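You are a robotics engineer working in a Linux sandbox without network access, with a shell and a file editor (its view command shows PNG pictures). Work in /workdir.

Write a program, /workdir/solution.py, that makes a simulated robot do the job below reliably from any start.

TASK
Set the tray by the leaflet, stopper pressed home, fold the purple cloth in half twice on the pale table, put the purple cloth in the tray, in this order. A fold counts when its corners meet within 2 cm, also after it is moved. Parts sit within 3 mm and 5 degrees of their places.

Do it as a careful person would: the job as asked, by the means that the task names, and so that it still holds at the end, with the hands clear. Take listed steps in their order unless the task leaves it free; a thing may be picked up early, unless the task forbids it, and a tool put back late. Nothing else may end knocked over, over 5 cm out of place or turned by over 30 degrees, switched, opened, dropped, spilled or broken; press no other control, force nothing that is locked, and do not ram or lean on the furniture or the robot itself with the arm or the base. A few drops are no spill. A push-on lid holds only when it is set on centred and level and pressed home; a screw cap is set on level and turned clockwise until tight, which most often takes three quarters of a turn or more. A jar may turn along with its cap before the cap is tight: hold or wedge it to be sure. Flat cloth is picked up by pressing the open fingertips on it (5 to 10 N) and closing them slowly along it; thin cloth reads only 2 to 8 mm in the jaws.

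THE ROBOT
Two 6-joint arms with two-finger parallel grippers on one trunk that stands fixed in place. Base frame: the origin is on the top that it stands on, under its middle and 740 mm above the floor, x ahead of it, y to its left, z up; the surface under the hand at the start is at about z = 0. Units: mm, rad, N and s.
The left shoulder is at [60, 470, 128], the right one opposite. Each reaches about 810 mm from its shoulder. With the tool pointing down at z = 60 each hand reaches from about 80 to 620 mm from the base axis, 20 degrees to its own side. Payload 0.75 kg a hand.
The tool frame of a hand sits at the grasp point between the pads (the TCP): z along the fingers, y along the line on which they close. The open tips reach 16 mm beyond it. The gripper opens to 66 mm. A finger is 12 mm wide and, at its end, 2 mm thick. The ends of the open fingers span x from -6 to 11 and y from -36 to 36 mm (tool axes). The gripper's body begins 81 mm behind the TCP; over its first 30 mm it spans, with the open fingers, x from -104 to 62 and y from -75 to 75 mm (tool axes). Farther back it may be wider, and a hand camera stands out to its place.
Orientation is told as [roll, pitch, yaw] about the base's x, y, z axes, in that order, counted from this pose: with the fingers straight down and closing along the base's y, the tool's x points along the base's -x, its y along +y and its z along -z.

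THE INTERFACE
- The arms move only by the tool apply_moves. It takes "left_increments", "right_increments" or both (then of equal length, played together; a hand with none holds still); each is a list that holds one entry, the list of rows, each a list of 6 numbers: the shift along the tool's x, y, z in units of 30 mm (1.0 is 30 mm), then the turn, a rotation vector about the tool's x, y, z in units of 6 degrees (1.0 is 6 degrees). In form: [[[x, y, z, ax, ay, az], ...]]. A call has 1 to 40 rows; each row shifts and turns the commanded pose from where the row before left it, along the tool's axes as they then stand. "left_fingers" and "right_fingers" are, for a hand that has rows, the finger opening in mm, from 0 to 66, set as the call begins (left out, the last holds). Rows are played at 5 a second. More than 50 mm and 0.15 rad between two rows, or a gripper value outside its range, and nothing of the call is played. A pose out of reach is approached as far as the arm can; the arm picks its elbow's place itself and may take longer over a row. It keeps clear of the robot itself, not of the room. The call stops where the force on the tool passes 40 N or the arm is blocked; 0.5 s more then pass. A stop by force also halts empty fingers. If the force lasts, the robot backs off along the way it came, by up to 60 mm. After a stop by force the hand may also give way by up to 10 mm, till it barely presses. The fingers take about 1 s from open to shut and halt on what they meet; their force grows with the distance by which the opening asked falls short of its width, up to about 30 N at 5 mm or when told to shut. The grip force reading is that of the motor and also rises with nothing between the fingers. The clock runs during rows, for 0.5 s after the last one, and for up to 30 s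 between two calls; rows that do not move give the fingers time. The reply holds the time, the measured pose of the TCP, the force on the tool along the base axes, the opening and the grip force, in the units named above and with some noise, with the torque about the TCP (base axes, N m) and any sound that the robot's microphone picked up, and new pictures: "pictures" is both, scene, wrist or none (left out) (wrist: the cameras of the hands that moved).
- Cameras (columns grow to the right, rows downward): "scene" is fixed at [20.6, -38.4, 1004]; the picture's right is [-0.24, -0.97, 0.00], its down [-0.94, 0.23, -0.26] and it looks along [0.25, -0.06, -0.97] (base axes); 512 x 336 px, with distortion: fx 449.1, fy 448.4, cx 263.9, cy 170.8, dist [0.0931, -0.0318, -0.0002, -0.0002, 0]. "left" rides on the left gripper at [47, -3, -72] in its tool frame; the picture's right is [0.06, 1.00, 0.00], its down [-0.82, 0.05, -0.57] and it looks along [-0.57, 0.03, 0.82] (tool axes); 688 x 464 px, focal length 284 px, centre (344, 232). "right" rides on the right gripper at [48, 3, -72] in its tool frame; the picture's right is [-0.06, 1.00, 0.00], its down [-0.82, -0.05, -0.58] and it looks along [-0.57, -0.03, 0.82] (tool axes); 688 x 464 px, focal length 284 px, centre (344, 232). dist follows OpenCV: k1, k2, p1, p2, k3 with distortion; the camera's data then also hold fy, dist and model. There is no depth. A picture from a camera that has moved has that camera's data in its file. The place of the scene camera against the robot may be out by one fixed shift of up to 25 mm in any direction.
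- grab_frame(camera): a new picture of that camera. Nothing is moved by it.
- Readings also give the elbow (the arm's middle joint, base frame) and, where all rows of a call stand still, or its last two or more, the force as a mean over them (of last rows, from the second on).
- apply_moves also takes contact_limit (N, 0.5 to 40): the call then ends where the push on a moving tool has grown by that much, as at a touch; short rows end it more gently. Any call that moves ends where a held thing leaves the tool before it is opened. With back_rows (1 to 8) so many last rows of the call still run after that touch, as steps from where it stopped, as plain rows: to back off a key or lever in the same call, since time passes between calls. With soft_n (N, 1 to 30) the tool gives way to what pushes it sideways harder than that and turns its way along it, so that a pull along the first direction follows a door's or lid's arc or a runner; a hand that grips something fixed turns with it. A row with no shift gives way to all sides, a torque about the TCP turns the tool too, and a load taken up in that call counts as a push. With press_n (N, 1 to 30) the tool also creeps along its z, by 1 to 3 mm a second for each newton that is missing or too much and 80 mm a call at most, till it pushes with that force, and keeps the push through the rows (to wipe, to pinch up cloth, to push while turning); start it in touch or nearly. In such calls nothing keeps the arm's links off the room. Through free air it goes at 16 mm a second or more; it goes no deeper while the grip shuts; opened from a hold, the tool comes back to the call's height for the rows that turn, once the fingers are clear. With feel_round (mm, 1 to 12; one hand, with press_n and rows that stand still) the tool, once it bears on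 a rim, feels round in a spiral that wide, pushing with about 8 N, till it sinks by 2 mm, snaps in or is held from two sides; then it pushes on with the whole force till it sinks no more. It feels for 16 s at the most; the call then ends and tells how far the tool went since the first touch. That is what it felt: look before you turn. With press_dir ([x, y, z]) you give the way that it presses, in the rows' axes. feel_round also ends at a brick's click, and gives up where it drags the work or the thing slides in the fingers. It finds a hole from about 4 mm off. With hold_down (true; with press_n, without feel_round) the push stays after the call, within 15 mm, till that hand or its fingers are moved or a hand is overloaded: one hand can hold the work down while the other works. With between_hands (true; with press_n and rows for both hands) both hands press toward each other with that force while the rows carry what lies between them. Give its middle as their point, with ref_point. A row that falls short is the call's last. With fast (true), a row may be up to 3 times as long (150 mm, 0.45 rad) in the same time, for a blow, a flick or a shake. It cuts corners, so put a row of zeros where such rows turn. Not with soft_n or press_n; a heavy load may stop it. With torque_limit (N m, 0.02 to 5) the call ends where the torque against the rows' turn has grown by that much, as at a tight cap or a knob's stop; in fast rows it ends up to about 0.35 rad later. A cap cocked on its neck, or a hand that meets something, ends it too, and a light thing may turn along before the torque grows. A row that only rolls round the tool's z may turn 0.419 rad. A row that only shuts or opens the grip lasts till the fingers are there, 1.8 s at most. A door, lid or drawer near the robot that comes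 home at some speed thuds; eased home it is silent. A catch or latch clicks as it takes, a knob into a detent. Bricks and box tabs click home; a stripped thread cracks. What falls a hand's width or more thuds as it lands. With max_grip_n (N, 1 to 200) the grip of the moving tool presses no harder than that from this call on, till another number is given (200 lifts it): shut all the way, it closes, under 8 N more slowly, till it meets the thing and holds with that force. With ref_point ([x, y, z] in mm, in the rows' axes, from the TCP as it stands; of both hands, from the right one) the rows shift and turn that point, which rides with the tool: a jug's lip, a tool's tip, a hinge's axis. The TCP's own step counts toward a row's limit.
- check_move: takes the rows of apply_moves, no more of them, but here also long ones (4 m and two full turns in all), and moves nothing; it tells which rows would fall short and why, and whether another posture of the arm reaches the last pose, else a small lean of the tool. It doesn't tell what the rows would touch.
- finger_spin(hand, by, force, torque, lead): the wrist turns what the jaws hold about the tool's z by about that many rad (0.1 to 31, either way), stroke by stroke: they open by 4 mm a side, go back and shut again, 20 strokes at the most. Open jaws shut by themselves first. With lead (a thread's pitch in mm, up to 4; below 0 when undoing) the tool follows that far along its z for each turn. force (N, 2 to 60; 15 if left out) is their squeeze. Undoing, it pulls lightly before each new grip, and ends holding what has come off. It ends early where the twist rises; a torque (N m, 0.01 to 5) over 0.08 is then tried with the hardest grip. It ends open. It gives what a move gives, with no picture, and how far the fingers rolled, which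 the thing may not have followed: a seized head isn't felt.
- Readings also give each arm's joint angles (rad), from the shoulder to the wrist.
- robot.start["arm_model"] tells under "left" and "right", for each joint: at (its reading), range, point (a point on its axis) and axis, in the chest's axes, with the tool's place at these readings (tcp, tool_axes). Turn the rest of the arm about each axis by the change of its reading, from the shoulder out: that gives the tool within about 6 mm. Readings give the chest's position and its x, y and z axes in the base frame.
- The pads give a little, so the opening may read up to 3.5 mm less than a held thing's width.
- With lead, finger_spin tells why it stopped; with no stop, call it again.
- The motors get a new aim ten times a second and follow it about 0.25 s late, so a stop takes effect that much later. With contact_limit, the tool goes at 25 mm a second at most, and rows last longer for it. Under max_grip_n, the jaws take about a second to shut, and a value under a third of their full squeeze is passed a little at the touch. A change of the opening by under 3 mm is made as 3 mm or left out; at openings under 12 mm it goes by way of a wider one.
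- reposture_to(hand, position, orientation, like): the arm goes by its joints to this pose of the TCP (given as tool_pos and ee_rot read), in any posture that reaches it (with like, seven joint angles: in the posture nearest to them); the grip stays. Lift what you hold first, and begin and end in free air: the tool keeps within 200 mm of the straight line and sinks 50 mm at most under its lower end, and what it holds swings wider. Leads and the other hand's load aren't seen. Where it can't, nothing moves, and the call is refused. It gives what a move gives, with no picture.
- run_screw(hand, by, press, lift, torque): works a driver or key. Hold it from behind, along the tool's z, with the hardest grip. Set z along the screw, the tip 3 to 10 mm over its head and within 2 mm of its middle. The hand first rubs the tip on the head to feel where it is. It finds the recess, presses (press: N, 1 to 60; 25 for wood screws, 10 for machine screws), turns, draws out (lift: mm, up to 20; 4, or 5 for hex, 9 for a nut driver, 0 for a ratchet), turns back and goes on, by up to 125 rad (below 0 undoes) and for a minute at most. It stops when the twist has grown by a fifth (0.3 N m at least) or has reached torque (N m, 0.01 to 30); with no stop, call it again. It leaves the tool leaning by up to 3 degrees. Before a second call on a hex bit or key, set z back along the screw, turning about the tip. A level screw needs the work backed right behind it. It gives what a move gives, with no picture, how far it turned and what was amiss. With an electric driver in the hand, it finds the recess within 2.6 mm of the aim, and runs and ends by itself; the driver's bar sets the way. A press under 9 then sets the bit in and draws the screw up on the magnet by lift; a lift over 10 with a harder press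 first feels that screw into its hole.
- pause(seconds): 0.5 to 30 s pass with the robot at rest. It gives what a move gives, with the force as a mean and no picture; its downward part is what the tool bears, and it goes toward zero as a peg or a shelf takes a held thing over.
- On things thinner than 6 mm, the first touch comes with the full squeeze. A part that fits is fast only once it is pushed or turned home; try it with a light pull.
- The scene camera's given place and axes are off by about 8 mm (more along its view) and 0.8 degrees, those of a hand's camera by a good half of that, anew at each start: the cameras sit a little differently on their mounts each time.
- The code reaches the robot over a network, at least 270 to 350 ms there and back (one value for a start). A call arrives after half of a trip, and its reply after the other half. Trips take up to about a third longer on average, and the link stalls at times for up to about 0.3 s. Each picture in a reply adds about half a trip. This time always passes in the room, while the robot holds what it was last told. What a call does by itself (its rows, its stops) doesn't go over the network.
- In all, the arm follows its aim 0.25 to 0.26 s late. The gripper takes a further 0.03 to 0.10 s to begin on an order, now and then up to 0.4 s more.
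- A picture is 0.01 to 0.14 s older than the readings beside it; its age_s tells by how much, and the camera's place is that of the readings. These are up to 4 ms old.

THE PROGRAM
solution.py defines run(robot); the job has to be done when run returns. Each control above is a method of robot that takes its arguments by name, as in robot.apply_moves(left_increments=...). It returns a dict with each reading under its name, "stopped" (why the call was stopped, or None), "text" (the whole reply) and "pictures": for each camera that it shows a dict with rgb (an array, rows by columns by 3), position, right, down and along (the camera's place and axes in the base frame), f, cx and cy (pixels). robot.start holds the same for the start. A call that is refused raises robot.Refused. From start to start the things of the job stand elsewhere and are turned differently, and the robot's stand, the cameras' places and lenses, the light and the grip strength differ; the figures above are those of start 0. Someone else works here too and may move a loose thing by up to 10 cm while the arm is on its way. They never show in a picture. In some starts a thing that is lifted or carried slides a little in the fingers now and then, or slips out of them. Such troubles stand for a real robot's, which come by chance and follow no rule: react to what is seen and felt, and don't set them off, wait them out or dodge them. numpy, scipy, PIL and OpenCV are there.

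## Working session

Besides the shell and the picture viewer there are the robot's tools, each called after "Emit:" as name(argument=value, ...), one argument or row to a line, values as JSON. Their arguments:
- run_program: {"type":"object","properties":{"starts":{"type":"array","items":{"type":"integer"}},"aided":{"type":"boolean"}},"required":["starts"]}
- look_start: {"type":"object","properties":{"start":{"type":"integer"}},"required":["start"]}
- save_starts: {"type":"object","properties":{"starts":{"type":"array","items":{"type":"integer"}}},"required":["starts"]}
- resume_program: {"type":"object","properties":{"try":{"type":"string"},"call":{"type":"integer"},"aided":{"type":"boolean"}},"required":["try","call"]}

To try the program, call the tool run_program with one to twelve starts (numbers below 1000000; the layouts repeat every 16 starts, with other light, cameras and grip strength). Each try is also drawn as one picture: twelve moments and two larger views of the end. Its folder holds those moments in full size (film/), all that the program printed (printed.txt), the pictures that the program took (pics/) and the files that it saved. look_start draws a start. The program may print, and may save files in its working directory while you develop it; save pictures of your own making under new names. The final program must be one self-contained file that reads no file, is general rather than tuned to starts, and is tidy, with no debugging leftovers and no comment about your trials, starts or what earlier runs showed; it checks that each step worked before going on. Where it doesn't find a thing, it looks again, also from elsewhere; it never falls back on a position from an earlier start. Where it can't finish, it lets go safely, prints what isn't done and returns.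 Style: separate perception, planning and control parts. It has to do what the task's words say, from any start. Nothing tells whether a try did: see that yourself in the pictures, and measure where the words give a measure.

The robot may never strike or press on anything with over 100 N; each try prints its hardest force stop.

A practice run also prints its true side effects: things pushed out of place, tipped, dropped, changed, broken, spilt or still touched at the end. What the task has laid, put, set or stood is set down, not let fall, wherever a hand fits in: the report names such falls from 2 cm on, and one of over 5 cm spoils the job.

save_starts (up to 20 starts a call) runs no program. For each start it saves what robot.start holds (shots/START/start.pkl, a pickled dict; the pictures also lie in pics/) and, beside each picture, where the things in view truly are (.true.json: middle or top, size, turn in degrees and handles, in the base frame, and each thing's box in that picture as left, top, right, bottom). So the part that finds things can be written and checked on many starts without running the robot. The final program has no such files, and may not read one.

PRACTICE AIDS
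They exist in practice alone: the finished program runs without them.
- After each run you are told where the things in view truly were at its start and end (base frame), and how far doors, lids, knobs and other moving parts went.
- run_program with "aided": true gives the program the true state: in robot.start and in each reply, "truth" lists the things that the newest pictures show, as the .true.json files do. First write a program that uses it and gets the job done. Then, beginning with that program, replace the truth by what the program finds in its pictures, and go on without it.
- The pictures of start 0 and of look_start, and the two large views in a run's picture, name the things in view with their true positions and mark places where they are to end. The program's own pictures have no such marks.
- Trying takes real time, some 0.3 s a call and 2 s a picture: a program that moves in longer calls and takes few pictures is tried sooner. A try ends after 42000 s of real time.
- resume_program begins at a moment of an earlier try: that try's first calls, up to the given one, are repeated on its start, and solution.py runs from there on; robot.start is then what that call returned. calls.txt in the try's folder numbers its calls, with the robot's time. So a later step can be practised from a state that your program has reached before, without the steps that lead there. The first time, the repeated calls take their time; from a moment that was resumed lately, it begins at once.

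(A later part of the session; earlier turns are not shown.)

```bash
cd /workdir && cat src/75_cloth_work.py
```

```text
# =============================================================================
# Control: the cloth
# =============================================================================

@dataclass
class Hold:
    """A hand's pinch on the cloth."""
    yaw: float          # of the hand when it pinched
    body: float         # heading from the pinch into the cloth at that time
    span: float         # the opening for letting go
    corner: bool = False

    def yaw_for(self, body):
        """The hand's yaw at which the cloth leaves the pinch toward a heading."""
        return self.yaw + wrap(body - self.body)


class ClothWork:
    """Spreads the cloth, folds it twice and lays it in the tray."""

    def __init__(self, crew):
        self.crew, self.rig, self.arms, self.room = crew, crew.rig, crew.arms, crew.room
        self.holds = {}
        self.attempts = 0

    @property
    def centre(self):
        return work_centre(self.room)

    # ---- looking -------------------------------------------------------------

    def overview(self):
        """The cloth from above, from four places over the work area."""
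        views, (x, y) = [], self.centre
        self.rise(HANDS)
        for ahead in (-70, 60):
            self.rig.move({hand: Pose(np.array([x + ahead, y + 150 * side, 245]),
                                      hand_axes(-side * np.pi / 2, 0.08)) for hand, side in SIDE.items()},
                          fingers=dict.fromkeys(HANDS, FULL_OPEN), rest=2, pictures="wrist")
            views += [self.rig.picture(hand) for hand in HANDS]
        [keep(v, "over") for v in views]; show_top(TopView(views), "Tover"); say("overview", cl())  #D
        return TopView(views)

    def wide_view(self):
        """The cloth wherever it lies."""
        self.crew.park(*HANDS)
        return TopView(self.crew.look_round(SURVEY))

    def close_view(self, hand, xy, yaw, height=120):
        """The cloth round a place, from one hand."""
        pose = leaning(self.room, self.arms[hand], at(xy - 25 * along(yaw), height), hand_axes(yaw))
        return TopView([self.crew.look(hand, pose, opening=FULL_OPEN)], self.room.level(xy) + 1.5)

    def tray_view(self):
        """The cloth in the tray."""
        box, arm = self.room.compartment, self.arms["right"]
        stands = [leaning(self.room, arm, at(box.centre - 30 * along(yaw), 170), hand_axes(yaw))
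                  for yaw in (1.7, 0.3, -1.1)]
        return TopView([self.crew.look("right", stand, opening=FULL_OPEN) for stand in stands],
                       TRAY_FLOOR + 2.5)

    # ---- handling ------------------------------------------------------------

    def rise(self, hands, level=110):
        low = {hand: raised(self.arms[hand], self.arms[hand].pose, level) for hand in hands
               if self.arms[hand].pose.p[2] < level - 10}
        if low:
            self.rig.move(low)

    def touch_down(self, poses, span):
        """Presses open finger tips on the cloth. Returns the poses that are then commanded."""
        def lifted(heights):
            return {hand: pose.shifted(heights[hand] * UP) for hand, pose in poses.items()}

        self.rig.move({hand: route(self.room, self.arms[hand], pose, hand_points(span))
                       for hand, pose in lifted(dict.fromkeys(poses, 60)).items()},
                      fingers=dict.fromkeys(poses, span))
        self.rig.move(lifted(dict.fromkeys(poses, 25)))
        self.rig.settle(lifted(dict.fromkeys(poses, 25)), 1.0, 2)
        depths = dict.fromkeys(poses, -1.5)
        for _ in range(5):
            pressed = lifted(depths)
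            self.rig.move(pressed, step=10, touching=True)
            lags = {hand: self.arms[hand].pose.p[2] - pressed[hand].p[2] for hand in poses}
            light = [hand for hand in poses
                     if lags[hand] < 2 or lags[hand] < 5.5 and self.arms[hand].force[2] < 6]
            if not light:
                break
            for hand in light:
                depths[hand] -= max(3.2 - lags[hand], 1.5)
        return pressed

    def lift_off(self, poses):
        """Lifts shut fingers just clear of the table. Returns the hands that hold cloth."""
        for _ in range(3):
            if not self.rig.move({hand: pose.shifted(10 * UP) for hand, pose in poses.items()}, step=8,
                                 rest=4, fingers=dict.fromkeys(poses, 0), touching=True):
                break
        for hand in poses:
            self.arms[hand].rebase(None, None)
        return [hand for hand in poses if self.arms[hand].opening > 1.0]

    def pinch(self, poses, span):
        """Pinches the cloth up with one hand or both. Returns the hands that hold it."""
        self.touch_down(poses, span)
        t0 = DEV["clock"]; down = [(self.arms[h].tips - poses[h].apply(TIPS), self.arms[h].force[2]) for h in poses]  #D
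        self.rig.fingers(dict.fromkeys(poses, 0), rows=2)
        first = [self.arms[h].opening for h in poses]  #D
        holding = self.lift_off(poses)
        say("pinch", list(poses), span, down, DEV["clock"] - t0, first, [self.arms[h].opening for h in poses])  #D
        return holding

    def take(self, hand, xy, body, at_tip, prefer=None):
        """Looks closely and pinches the cloth at a tip, across the line that halves it, or near xy."""
        arm = self.arms[hand]
        for span in (40, 44, 50, 56):
            yaw = pinch_pose(self.room, arm, xy + 25 * at_tip * along(body), body, prefer)[1]
            top = self.close_view(hand, xy + 25 * at_tip * along(body), yaw)
            if at_tip:
                xy = top.tip(-along(body), xy)
            spot = top.pinch_spot(xy, body, span, 5 if at_tip else 7)
            show_top(top, "aim", [spot], box=(max(0, int(xy[0]) - 90), max(0, int(xy[0]) - 90) + 180, int(xy[1]) - 90, int(xy[1]) + 90))  #D
            if elbow_room(self.room, spot) < span / 2 + 8:
                break
            pose, prefer = pinch_pose(self.room, arm, spot, body, yaw)
            if self.pinch({hand: pose}, span):
                self.holds[hand] = Hold(prefer, body, span, at_tip and top.is_corner(xy))
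                return
        raise Setback("the cloth cannot be pinched up")

    def carry(self, paths, bodies, step=20, rest=1):
        """Moves the pinches through points; the cloth is to leave them toward the given headings."""
        poses = {}
        for hand, points in paths.items():
            axes = hand_axes(self.holds[hand].yaw_for(bodies[hand]))
            poses[hand] = [leaning(self.room, self.arms[hand], point, axes) for point in points]
        self.move_holding(poses, step, rest)

    def move_holding(self, paths, step=20, rest=1):
        self.rig.move(paths, step=step, rest=rest)
        say("holding", [(h, self.arms[h].opening, self.arms[h].grip) for h in paths])  #D
        if any(self.arms[hand].opening < 1.0 for hand in paths):
            raise Setback("the cloth has slipped out of the fingers")

    def release(self, hands, press=True):
        """Lets go and draws back; with `press`, the tips open along the table."""
        if press:
            self.rig.move({hand: tips_at(at(self.arms[hand].tips, 0.0), self.arms[hand].pose.R)
                           for hand in hands}, step=8, touching=True)
        self.rig.fingers({hand: self.holds.pop(hand).span for hand in hands}, rows=2)
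        self.rig.move({hand: raised(self.arms[hand], backed_off(self.arms[hand].pose, 70), 0)
                       for hand in hands}, step=20)

    def lay_aside(self):
        """After a setback: lowers what the hands still hold over the work area, and lets go."""
        (x, y), self.holds = self.centre, {}
        holding = [hand for hand, arm in self.arms.items() if arm.grip > 8 and 1.0 < arm.opening < 12]
        try:
            if len(holding) == 1 and self.arms[holding[0]].tips[2] > 40:
                hand, arm = holding[0], self.arms[holding[0]]
                self.crew.park(OTHER[hand])
                axes, end = hand_axes(arm.pose.yaw), (x, y + 70 * SIDE[hand])
                points = at(arm.tips, max(arm.tips[2], 300)), at(end, 300), at(end, 50)
                self.rig.move({hand: [leaning(self.room, arm, point, axes) for point in points]}, step=20)
        except Setback:
            pass
        self.crew.put_everything_down()

    def move_off(self, part):
        """Lifts the heap off a part, or just away if the part is unknown, and lowers it elsewhere."""
        room, heap = self.room, self.room.cloth
        if not len(heap.base):
            raise Setback("the cloth cannot be seen")
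        near = heap.base.mean(0) if part is None else part.centre[:2]
        spots = heap.base[(heap.distance(at_level(heap.base, 28)) < 2)
                          & (room.clearance(at_level(heap.base, 30)) > 28)]
        xy = min(spots if len(spots) else heap.base, key=lambda spot: dist(spot, near))
        hand = "left" if xy[1] > -10 else "right"
        self.crew.park(OTHER[hand])
        line = heading(near - xy)
        try:
            pose, yaw = pinch_pose(room, self.arms[hand], xy, line)
        except Setback:
            line = self.arms[hand].bearing(xy)
            pose, yaw = pinch_pose(room, self.arms[hand], xy, line)
        if not (self.pinch({hand: pose}, 40) or self.pinch({hand: pose}, 50)):
            raise Setback("the cloth cannot be pinched up")
        self.holds[hand] = Hold(yaw, line, 44)
        places, gaps = room.free_spots((250, 400), (-140, 80), cloth=False)
        gaps = np.minimum(gaps, np.linalg.norm(places - near, axis=1) - 30)
        place = places[np.argmax(np.minimum(gaps, 130) + 0.15 * places[:, 0])]
        self.carry({hand: [at(xy, 160), at(xy, 340), at(place, 370)]}, {hand: line}, 20, 3)
        self.carry({hand: [at(place, 200), at(place, 55)]}, {hand: line})
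        self.release([hand], False)

    # ---- spreading -----------------------------------------------------------

    def stretch_out(self, hand):
        """Lays the cloth out in a line by one pinch. Returns a view, its far tip and its length."""
        side, (x, y), arm = SIDE[hand], self.centre, self.arms[hand]
        body = {hand: -side * np.pi / 2}
        start, end = np.array([x - 30, y - side * 110]), np.array([x - 30, y + side * 300])
        self.crew.park(OTHER[hand])
        lift = 300 if self.room.tray.aside(arm.tips) < -10 and arm.tips[2] < 35 else 120
        self.carry({hand: [at(arm.tips, lift), at((x - 30, y), 420)]}, body, 30, 4)
        self.carry({hand: laying_path(start, end, 375, 50)}, body, 25)
        top = self.close_view(OTHER[hand], end - (0, side * 290), side * np.pi / 2, 200)
        tip = top.tip((0, -side))
        show_top(top, "Tline", [tip]); say("line", hand, dist(tip, arm.tips[:2]) + 0.5 * arm.tips[2], self.holds[hand].corner, cl())  #D
        return top, tip, dist(tip, arm.tips[:2]) + 0.5 * arm.tips[2]

    def lay_with_both(self, half, length, start, end, height, bodies):
        """Lifts the cloth between both hands and lays it along x, from `start` to `end`."""
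        x, y = self.centre
        paths = {hand: [at((x, y + side * half), length + 60)] for hand, side in SIDE.items()}
        if dist(self.arms["left"].tips, self.arms["right"].tips) < 2 * half - 10:
            for hand in HANDS:
                paths[hand].insert(0, at(self.arms[hand].tips, 100))
        self.carry(paths, bodies, 25, 4)
        say("hung", cl())  #D
        self.carry({hand: laying_path(np.array([start, y + side * half]), np.array([end, y + side * half]),
                                      length, height) for hand, side in SIDE.items()}, bodies)

    def take_next_corner(self, hand, top, tip):
        """With a corner in one hand and its opposite on the table, takes a corner between them.

        Laid down by the held corner and the hem by the opposite one, the cloth trails that corner.
        """
        other, side, (x, y) = OTHER[hand], SIDE[hand], self.centre
        hem, body = far_hem(top, tip, self.arms[hand].tips[:2] - tip)
        self.take(other, hem, body, False, 0.0)
        half = dist(self.arms[hand].tips, self.arms[other].tips) / 2
        self.lay_with_both(half, 200, 115, x + 130, 25, {hand: -side * 1.9, other: body})
        self.release([other], False)
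        top = self.close_view(other, np.array([x - 70, y]), side * 0.6, 200)
        tip = top.tip((-1, 0))
        show_top(top, "Tpair", [tip]); say("pair", dist(tip, self.arms[hand].tips[:2]), cl())  #D
        if not (top.is_corner(tip) and 235 < dist(tip, self.arms[hand].tips[:2]) < 295):
            return False
        self.take(other, tip, top.inward(tip, 60), True)
        return True

    def lay_flat(self):
        """Lays the cloth down toward the robot by two neighbouring corners."""
        x = self.centre[0]
        bodies = {hand: -side * np.pi / 4 for hand, side in SIDE.items()}
        self.lay_with_both(122, 245, min(x + 215, self.room.leaflet.foot - 15), x - 127, 8, bodies)
        self.release(HANDS)

    def spread(self, top):
        """Goes hand over hand until it holds two neighbouring corners, and lays the cloth flat."""
        grips = first_grips(self.room, self.arms, top)
        if not grips:
            raise Setback("the cloth lies where the fingers cannot take it")
        grip = grips[self.attempts // 2 % min(len(grips), 3)]
        hand, patience = grip.hand, 1
        show_top(top, "Tfirst", [grip.xy]); say("SPREAD", self.attempts, hand, grip.xy, grip.at_tip, len(grips), cl())  #D
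        self.crew.park(OTHER[hand])
        self.take(hand, grip.xy, grip.body, grip.at_tip)
        for _ in range(7):
            top, tip, length = self.stretch_out(hand)
            if self.holds[hand].corner and 345 < length < 400:
                if length > 364 and top.is_corner(tip):
                    if self.take_next_corner(hand, top, tip):
                        return self.lay_flat()
                    self.holds[hand].corner = patience > 0
                    patience -= 1
                    continue
                if patience > 0:
                    patience -= 1
                    continue
            self.release([hand], False)
            self.crew.park(hand)
            hand, patience = OTHER[hand], 1
            self.take(hand, tip, top.inward(tip, 60), True)
        raise Setback("no two corners of the cloth can be found")

    # ---- folding and stowing -------------------------------------------------

    def still_there(self, top, poses):
        """Brings the hands over their poses and looks whether the cloth lies as it did."""
        self.rig.move({hand: pose.shifted(60 * UP) for hand, pose in poses.items()}, pictures="wrist")
        [keep(self.rig.picture(hand), "hover") for hand in poses]  #D
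        return TopView([self.rig.picture(hand) for hand in poses]).agrees_with(top)

    def fold(self, top, sheet, folds):
        """Folds the cloth in half. Returns False, with nothing touched, if it has been moved."""
        fold = plan_fold(self.room, self.arms, top, sheet, folds)
        for hand, pose in fold.poses.items():
            self.crew.travel(hand, pose.shifted((0, SIDE[hand] * 110, 90)), opening=FULL_OPEN)
        there = self.still_there(top, fold.poses)
        if there:
            for span in fold.span + np.arange(0, 16, 4):
                empty = {hand: pose for hand, pose in fold.poses.items() if hand not in self.holds}
                if empty:
                    self.holds.update({hand: Hold(0.0, 0.0, span) for hand in self.pinch(empty, span)})
            if len(self.holds) < 2:
                raise Setback("the cloth cannot be pinched up")
            self.move_holding(fold.lifts, 20, 5)
            say("hung", cl()); scene(self.rig, "hung")  #D
            self.move_holding(fold.lays, 15)
            say("laid", cl())  #D
            self.release(HANDS)
        self.rig.move({hand: raised(arm, arm.pose.shifted((0, SIDE[hand] * 100, 0)), 130)
                       for hand, arm in self.arms.items()})
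        return there

    def scoop(self, pose, outward, span):
        """Clamps all layers of a fold: the inner finger stays put and the outer one sweeps the edge up."""
        arm = self.arms["right"]
        anchor, lead = pose.apply(TIPS)[:2] - span / 2 * along(outward), 0.0
        down = self.touch_down({"right": pose}, span)["right"]
        for opening in np.linspace(span, 14, 5)[1:]:
            goal = down.shifted(at(((opening - span) / 2 - lead) * along(outward), 0))
            self.rig.move({"right": goal}, fingers={"right": opening}, touching=True)
            creep = (arm.tips[:2] - anchor) @ along(outward) - arm.opening / 2
            lead = np.clip(lead + 0.7 * creep, -4, 6)
            say("step", arm.opening, creep, arm.tips[2], arm.force)  #D
        goal = goal.shifted(at(-4 * along(outward), 0))
        self.rig.move({"right": goal}, fingers={"right": 0}, touching=True, rest=4)
        self.rig.fingers({"right": 0}, rows=2)
        self.lift_off({"right": arm.pose})
        keep(self.rig.look("right"), "scoop"); say("scooped", arm.opening, spread(), cl())  #D

    def stow(self, top, sheet, depth):
        """Carries the packet by its last fold into the tray. Returns False if it is still on the table."""
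        arm, span = self.arms["right"], depth + 9
        pose, yaw = scoop_pose(self.room, arm, top.edge(sheet.centre, along(sheet.yaw)), sheet.yaw, depth, span)
        self.crew.park("left")
        self.crew.travel("right", pose.shifted(70 * UP), opening=FULL_OPEN)
        if not self.still_there(top, {"right": pose}):
            return False
        self.scoop(pose, sheet.yaw, span)
        body, xy = sheet.yaw + np.pi, arm.tips[:2]
        self.holds["right"] = Hold(yaw, body, 24)
        if not 2.6 < arm.opening < 5.6:
            self.release(["right"], False)
            return False
        self.carry({"right": [at(xy + 30 * along(body), 70), at(xy + 100 * along(body), 185)]},
                   {"right": body}, 15, 3)
        path, body = stowing_path(self.room)
        self.carry({"right": path[:1]}, {"right": body}, 15, 6)
        say("over", spread(), cl())  #D
        self.carry({"right": path[1:]}, {"right": body}, 15)
        say("laid", spread(), cl())  #D
        self.release(["right"], False)
        return True

    def is_stowed(self):
        """Whether the cloth lies within the compartment, with the outline of a good double fold."""
        top = self.tray_view()
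        show_top(top, "Ttray", box=(40, 560, -520, 230)); say("tray", cl())  #D
        return bool(top.sheet(2)) and self.room.compartment.aside(top.outline).max() < 3

    def fold_and_stow(self, top, before_stowing):
        """One attempt, from cloth in any state. Returns None if it is done, else a view of the cloth."""
        self.spread(top)
        folds, depths = 0, [26, 22, 29]
        for _ in range(7):
            top = self.overview()
            sheet = top.sheet(folds)
            if not sheet or not depths:
                return top
            if folds < 2:
                folds += self.fold(top, sheet, folds)
                continue
            before_stowing()
            if self.stow(top, sheet, depths.pop(0)):
                return None if self.is_stowed() else self.wide_view()
        return self.overview()

    def do(self, before_stowing):
        """Starts afresh from spreading until the folded cloth is seen in the tray."""
        top = None
        for self.attempts in range(12):
            if self.attempts >= DEV["attempts"]: break  #D
            self.room.cloth = None
            try:
                top = self.fold_and_stow(top or self.wide_view(), before_stowing)
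                if top is None:
                    return
            except Setback:
                say("SETBACK", sys.exc_info()[1])  #D
                self.lay_aside()
                top = None
        raise Unfinished("the cloth is not folded twice and in the tray")
```

```bash
cd /workdir && cat src/45_cloth_planning.py src/30_cloth_seeing.py
```

```text
# =============================================================================
# Planning: the cloth
# =============================================================================

def work_centre(room):
    """The middle of the free stretch of table on which the cloth is spread."""
    centres = lattice([min(275.0, room.leaflet.foot - 195)], np.arange(-140.0, 80.0, 5.0))
    points = at_level(centres[:, None] + lattice(*[np.linspace(-0.5, 0.5, 7) * CLOTH] * 2), 5)
    gaps = np.minimum(room.tray.distance(points), room.board.distance(points) + 10).min(1)
    return centres[np.argmax(np.minimum(gaps, 45) - 0.1 * np.abs(centres[:, 1]))]


def leaning(room, arm, point, axes):
    """The tool pose with the tips at a point, swung from `axes` no more than reach and room ask."""
    best, best_gap, bearing = None, -np.inf, arm.bearing(point)
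    for lean in np.arange(0.0, 1.5, 0.05):
        for toward in (bearing, bearing + np.pi, heading(-point), 0.0)[:4 if 0 < lean < 0.7 else 1]:
            pose = tips_at(point, turn(lean * at(along(toward - np.pi / 2), 0)) @ axes)
            if arm.margin(pose) > 0.11:
                gap = room.clearance(pose.apply(HAND_BODY)).min()
                if gap > 20:
                    return pose
                if gap > best_gap + 2:
                    best, best_gap = pose, gap
    if best_gap < 3:
        raise Setback(f"the {arm.name} hand cannot reach {np.round(point)}")
    return best


def pinch_pose(room, arm, xy, line, prefer=None):
    """The pose for a pinch at xy with the tool's x along a line, of the two ways round the better.

    Returns it with its yaw.
    """
    prefer = arm.bearing(xy) if prefer is None else prefer
    nearest = prefer + wrap(line - prefer, np.pi)
    level = max(room.level(xy + aside * along(line + np.pi / 2)) for aside in (-22, 0, 22))
    for yaw in (nearest, nearest - np.pi * np.sign(nearest - arm.bearing(xy))):
        for lean in np.arange(0.0, 0.9, 0.05):
            toward = yaw + np.pi * (np.cos(yaw - arm.bearing(xy)) < 0)
            pose = tips_at(at(xy, level), hand_axes(yaw, lean, toward))
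            if (min(arm.margin(pose), arm.margin(pose.shifted(70 * UP))) > 0.1
                    and room.clearance(pose.apply(HAND_BODY)).min() > 10):
                return pose, yaw
    raise Setback(f"the {arm.name} hand cannot pinch at {np.round(xy)}")


def elbow_room(room, spots):
    """The room for a pinch at spots: on the table, on the board or in the tray's compartment."""
    return np.maximum(room.clearance(at_level(spots, 18), board=False), -room.compartment.aside(spots))


@dataclass
class FirstGrip:
    hand: str
    xy: np.ndarray
    body: float
    at_tip: bool


def first_grips(room, arms, top):
    """Places at which cloth in any state can be lifted: clean corners first, then tips, then any."""
    middle, choices = work_centre(room), []
    tips = [top.tip(along(angle)) for angle in np.radians(np.arange(0, 360, 15))]
    tips = [tip for k, tip in enumerate(tips) if k == 0 or dist(tip, tips[k - 1]) > 12]
    inner = top.spots[::97][top.sample(top.depth, top.spots[::97]) > min(24, 0.8 * top.depth.max())]
    inner = inner[np.argsort(-elbow_room(room, inner))][:40:8]
    for at_tip, xy in [(True, tip) for tip in tips] + [(False, spot) for spot in inner]:
        hand = "left" if xy[1] > middle[1] else "right"
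        body = top.inward(xy, 60) if at_tip else arms[hand].bearing(xy)
        spot = xy + 28 * at_tip * along(body)
        try:
            pose = pinch_pose(room, arms[hand], spot, body)[0]
        except Setback:
            continue
        if elbow_room(room, spot) > 42:
            merit = (at_tip + 2 * (at_tip and top.is_corner(xy)) - angle_between(pose.R[:, 2], -UP)
                     - dist(spot, middle + (0, 80 * SIDE[hand])) / 300)
            choices.append((merit, FirstGrip(hand, xy, body, at_tip)))
    return [grip for _, grip in sorted(choices, key=lambda choice: -choice[0])]


def far_hem(top, tip, diagonal, by=58):
    """A point of the hem near a corner, on the side away from the robot, and the heading inward."""
    across = along(wrap(heading(diagonal) + np.pi / 2, np.pi))
    offsets = top.outline - tip
    ring = offsets[np.abs(np.linalg.norm(offsets, axis=1) - by) < 1.5]
    hem = ring[np.argmax(ring @ across)]
    return tip + hem, heading(hem) + np.pi / 2 * np.sign(wrap(heading(diagonal) - heading(hem)))


def laying_path(start, end, length, height):
    """Points for laying down what hangs `length` below the tips, from `start` to `end`.

    The hem is brushed along the table first, so that it trails and does not curl under.
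    """
    way = end - start
    brush = min(1 - (length - 45 - height + 12) / np.linalg.norm(way), 0.5)
    shares = [0, brush] + list(np.linspace(brush, 1, 6)[1:])
    heights = [length + 8, length - 45] + list(np.linspace(length - 45, height, 6)[1:])
    return [at(start, length + 30)] + [at(start + share * way, z) for share, z in zip(shares, heights)]


@dataclass
class Fold:
    """A fold by draping: the hands lift both ends of the middle line and lay the two halves down."""
    poses: dict         # for pinching
    span: float
    lifts: dict         # paths up to where the cloth hangs
    lays: dict          # and down again


def fold_poses(room, arms, ends):
    """Poses for pinching both ends of a fold line. Hands that are close together lean apart."""
    poses = {}
    for hand, xy in ends.items():
        inward = heading(ends[OTHER[hand]] - xy)
        if dist(*ends.values()) > 200:
            poses[hand] = pinch_pose(room, arms[hand], xy, inward, 0.0)[0]
        else:
            twist = wrap(inward + np.pi - arms[hand].bearing(xy - (45, 0)))
            yaw = inward + np.pi - twist + np.clip(twist, -2.85, 2.85)
            poses[hand] = tips_at(at(xy, 0), hand_axes(yaw, 0.3, yaw + np.pi))
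    return poses


def plan_fold(room, arms, top, sheet, folds):
    """The first fold is laid toward one side; the second ahead, within easy reach of the right arm."""
    centre, corners = work_centre(room), top.corners(sheet)
    closed = "left" if centre[1] > -25 else "right"
    if folds == 0:
        way, span = along(SIDE[closed] * np.pi / 2), 44
        start, end = centre - 100 * way, centre + 95 * way
        sides = {closed: ((0, 3), 10), OTHER[closed]: ((1, 2), 10)}
    else:
        way, span = along(0.0), 50
        start, end = (np.array([centre[0] + x, max(centre[1] - 70, -60)]) for x in (-60, 120))
        sides = {hand: (pair, 15 if hand == closed else 21) for hand, pair in zip(HANDS, ((0, 1), (2, 3)))}
    ends = {}
    for hand, (pair, inset) in sides.items():
        outward = unit(corners[list(pair)].mean(0) - sheet.centre)
        ends[hand] = top.edge(sheet.centre, outward) - inset * outward
    show_top(top, "Tends", list(ends.values()))  #D
    poses, middle, length = fold_poses(room, arms, ends), np.mean(list(ends.values()), axis=0), CLOTH / 2 - 15
    path = [at(middle, 50), at(middle, length + 45), *laying_path(start, end, length, 8), at(end + 15 * way, 6)]
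    paths = {hand: [leaning(room, arms[hand], point + at(ends[hand] - middle, 0), pose.R) for point in path]
             for hand, pose in poses.items()}
    return Fold(poses, span, {hand: path[:3] for hand, path in paths.items()},
                {hand: path[3:] for hand, path in paths.items()})


def scoop_pose(room, arm, edge, outward, depth, span):
    """The pose that has one finger tip `depth` within an edge and the other, a little lower, outside.

    Returns it with its yaw.
    """
    xy = edge + (span / 2 - depth) * along(outward)
    pose, yaw = pinch_pose(room, arm, xy, outward + np.pi / 2)
    return tips_at(at(xy, 1.5), turn(4 / span * at(along(outward + np.pi / 2), 0)) @ pose.R), yaw


def stowing_path(room):
    """Points for laying the hanging packet into the compartment, and the heading in which it trails."""
    box = room.compartment
    way = wrap(box.yaw, np.pi / 2)
    return [at(box.centre + ahead * along(way), z)
            for ahead, z in ((-85, 180), (-62, 142), (0, 92), (66, 24), (80, 17))], way + np.pi


# =============================================================================
# Perception: the cloth
# =============================================================================

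CLOTH = 290.0       # the cloth's side
QUADRANTS = np.array([(1, 1), (-1, 1), (-1, -1), (1, -1)])


def grown(mask, radius):
    return ndimage.distance_transform_edt(~mask) <= radius if mask.any() else mask


def largest_patch(mask):
    labels, count = ndimage.label(mask)
    if not count:
        return mask
    return ndimage.binary_fill_holes(labels == np.argmax(np.bincount(labels.ravel())[1:]) + 1)


def cloth_pixels(view):
    """Masks of the purple cloth with its white stripes, and of bare wood."""
    red, blue, light = view.tints
    clear = view.clear
    purple = ndimage.binary_opening((blue > 0.24) & (red > -0.12) & (light > 45) & clear,
                                    iterations=2)
    cloth = grown(purple, 12) & (blue > 0.0) & (red > -0.15) & clear
    cloth = ndimage.binary_propagation(purple, mask=ndimage.binary_opening(cloth))
    return cloth, clear & ~cloth & (blue < -0.04) & (red > 0.04) & (light > 50)


def shirt_pixels(view):
    red, blue, light = view.tints
    yellow = ndimage.binary_opening((blue < -0.45) & (red < -0.55 * blue) & (light > 30), iterations=3)
    return grown(yellow, 8)


class Heap:
    """The space that a heap of cloth may take up: a mound over the footprint that the views show."""

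    STEP = 8.0

    def __init__(self, views, masks, area, height, smoothing):
        xs, ys = np.arange(*area[:2], self.STEP), np.arange(*area[2:], self.STEP)
        spots = lattice(xs, ys)
        base = (vote(views, masks, at_level(spots, 3.0)) > 0.65).reshape(len(xs), len(ys))
        base = largest_patch(~grown(~grown(largest_patch(base), smoothing), smoothing))
        tops = np.minimum(10 + 1.3 * self.STEP * ndimage.distance_transform_edt(base), height) * base
        self.base = spots[base.ravel()]
        self.tree = cKDTree(np.concatenate([at_level(spots[tops.ravel() > z], z)
                                            for z in np.arange(3.0, height, self.STEP)]))

    def distance(self, points):
        return np.minimum(self.tree.query(points, distance_upper_bound=150)[0], 150) - self.STEP / 2


class TopView:
    """The cloth's outline on the table at one pixel per mm, carved from several views."""

    CORNER, SIZE = np.array([0.0, -520.0]), (600, 940)

    def __init__(self, views, level=1.5):
        grid = np.stack([*np.meshgrid(*map(np.arange, self.SIZE), indexing="ij")], -1) + self.CORNER
        grid = np.concatenate([grid, np.full(self.SIZE + (1,), level)], -1)
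        cloth, bare = np.zeros(self.SIZE, np.float32), np.zeros(self.SIZE, np.float32)
        self.rgb, sharpest = np.zeros(self.SIZE + (3,), np.uint8), np.zeros(self.SIZE)
        for view in views:
            pixels = view.project(grid).astype(np.float32)
            masks = np.dstack([*cloth_pixels(view), view.clear]).astype(np.float32)
            masks = cv2.remap(masks, pixels, None, cv2.INTER_LINEAR)
            weight = (view.camera.p[2] / np.sum((grid - view.camera.p) ** 2, -1) * 300) ** 2
            cloth += weight * masks[..., 0]
            bare += weight * masks[..., 1]
            better = weight * (masks[..., 2] > 0.99) > sharpest
            self.rgb[better] = cv2.remap(view.rgb, pixels, None, cv2.INTER_LINEAR)[better]
            sharpest[better] = weight[better]
        self.bare = bare > 0.6 * cloth + 1e-3
        self.cloth = largest_patch(ndimage.binary_opening((cloth > 0.01) & ~self.bare))
        self.depth = (ndimage.distance_transform_edt(self.cloth)
                      - ndimage.distance_transform_edt(~self.cloth))
        contours = cv2.findContours(self.cloth.astype(np.uint8), cv2.RETR_EXTERNAL,
                                    cv2.CHAIN_APPROX_NONE)[0]
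        if not contours:
            raise Setback("the cloth cannot be seen")
        self.outline = max(contours, key=len)[:, 0, ::-1] + self.CORNER

    def sample(self, image, points):
        return ndimage.map_coordinates(image, (np.asarray(points, float) - self.CORNER).T, order=1)

    @cached_property
    def spots(self):
        return np.argwhere(self.cloth) + self.CORNER

    def agrees_with(self, earlier):
        """Whether the cloth still lies where an earlier view has shown it."""
        changed = self.bare & (earlier.depth > 7) | self.cloth & (earlier.depth < -9)
        say("changed", changed.sum())  #D
        return changed.sum() < 500

    def tip(self, direction, near=None, radius=45):
        """The outline's farthest point in a direction, if need be of those near a place."""
        points = self.outline
        if near is not None:
            points = points[np.linalg.norm(points - near, axis=1) < radius]
        if not len(points):
            raise Setback("the cloth is not where it should be")
        reach = points @ unit(direction)
        return points[reach > reach.max() - 1.0].mean(0)

    def inward(self, point, radius=40):
        """The heading from a point of the outline into the cloth."""
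        spots = self.spots - point
        return heading(spots[np.linalg.norm(spots, axis=1) < radius].mean(0))

    def is_corner(self, tip):
        """Whether the cloth fills a right angle at a tip, as a corner that is not curled does."""
        radii = np.linalg.norm(self.spots - tip, axis=1)
        angles = [np.sum((a <= radii) & (radii < b)) * 2 / (b * b - a * a) for a, b in ((12, 25), (25, 45))]
        say("angles", np.degrees(angles))  #D
        return all(80 < angle < 112 for angle in np.degrees(angles))

    def edge(self, start, direction):
        """The last point of the cloth on a line from `start`."""
        line = start + np.arange(0, 260, 0.5)[:, None] * unit(direction)
        inside = np.flatnonzero(self.sample(self.depth, line) > 0.5)
        if not len(inside):
            raise Setback("the cloth is not where it should be")
        return line[inside[-1]]

    def pinch_spot(self, target, yaw, span, margin=5.0):
        """The place nearest to `target` where both open finger tips bear on cloth."""
        offsets = lattice(np.arange(-70, 71), np.arange(-70, 71))
        spots = target + offsets[np.argsort(np.linalg.norm(offsets, axis=1))]
        for aside in (-1, 0, 1):
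            foot = aside * (span / 2 + 1) * along(yaw + np.pi / 2)
            spots = spots[self.sample(self.depth, spots + foot) >= margin]
        if not len(spots):
            raise Setback("there is no place to pinch the cloth")
        return spots[0]

    def rectangle(self, size):
        """The rectangle of about a given size that runs along the most of the outline."""
        points = self.outline[::3]

        def score(rows, width):
            local = np.einsum("nmi,nji->nmj", points - rows[:, None, :2],
                              along(rows[:, 2:3] + np.array([0, np.pi / 2])))
            beyond = (np.abs(local) - rows[:, None, 3:] / 2).max(-1)
            return (np.exp(-(beyond / width) ** 2) - ramp(beyond, width, 4 * width)).mean(1)

        shifts = np.arange(-30, 31, 10)
        rows = lattice(*(c + shifts for c in self.spots.mean(0)), np.radians(np.arange(-45, 45, 5)), size[:1], size[1:])
        best = rows[np.argmax(score(rows, 10))]
        for width in (8, 4):
            best, support = climb(lambda rows: score(rows, width), best, [3, 3, 0.02, 4, 4], 4)
        return Slab((*best[3:], 0), best[:2], best[2], support)

    def sheet(self, folds):
        """The cloth as a rectangle, if it has the clean outline that so many folds give; else None.

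        Layers that miss each other make a folded side too long, by half of what they miss.
        """
        halved = np.array([folds > 1, folds > 0])
        size = CLOTH / (1 + halved)
        sheet = self.rectangle(size)
        corners = np.array([sheet.point(*(sign * sheet.size[:2] / 2)) for sign in QUADRANTS])
        sides = np.linspace(corners, np.roll(corners, -1, 0), 21)[3:-3].reshape(-1, 2)
        excess = sheet.size[:2] - size
        say("sheet", folds, sheet.centre, excess, np.degrees(sheet.yaw), sheet.support, -self.sample(self.depth, corners), np.abs(self.sample(self.depth, sides)).reshape(-1, 4).max(0), spread())  #D
        clean = (self.sample(self.depth, corners).min() > -9.5
                 and np.abs(self.sample(self.depth, sides)).max() < 7.5)
        return sheet if clean and np.all((-9 < excess) & (excess < np.where(halved, 9, 12))) else None

    def corners(self, sheet):
        return np.array([self.tip(sheet.point(*sign) - sheet.centre) for sign in QUADRANTS])
```

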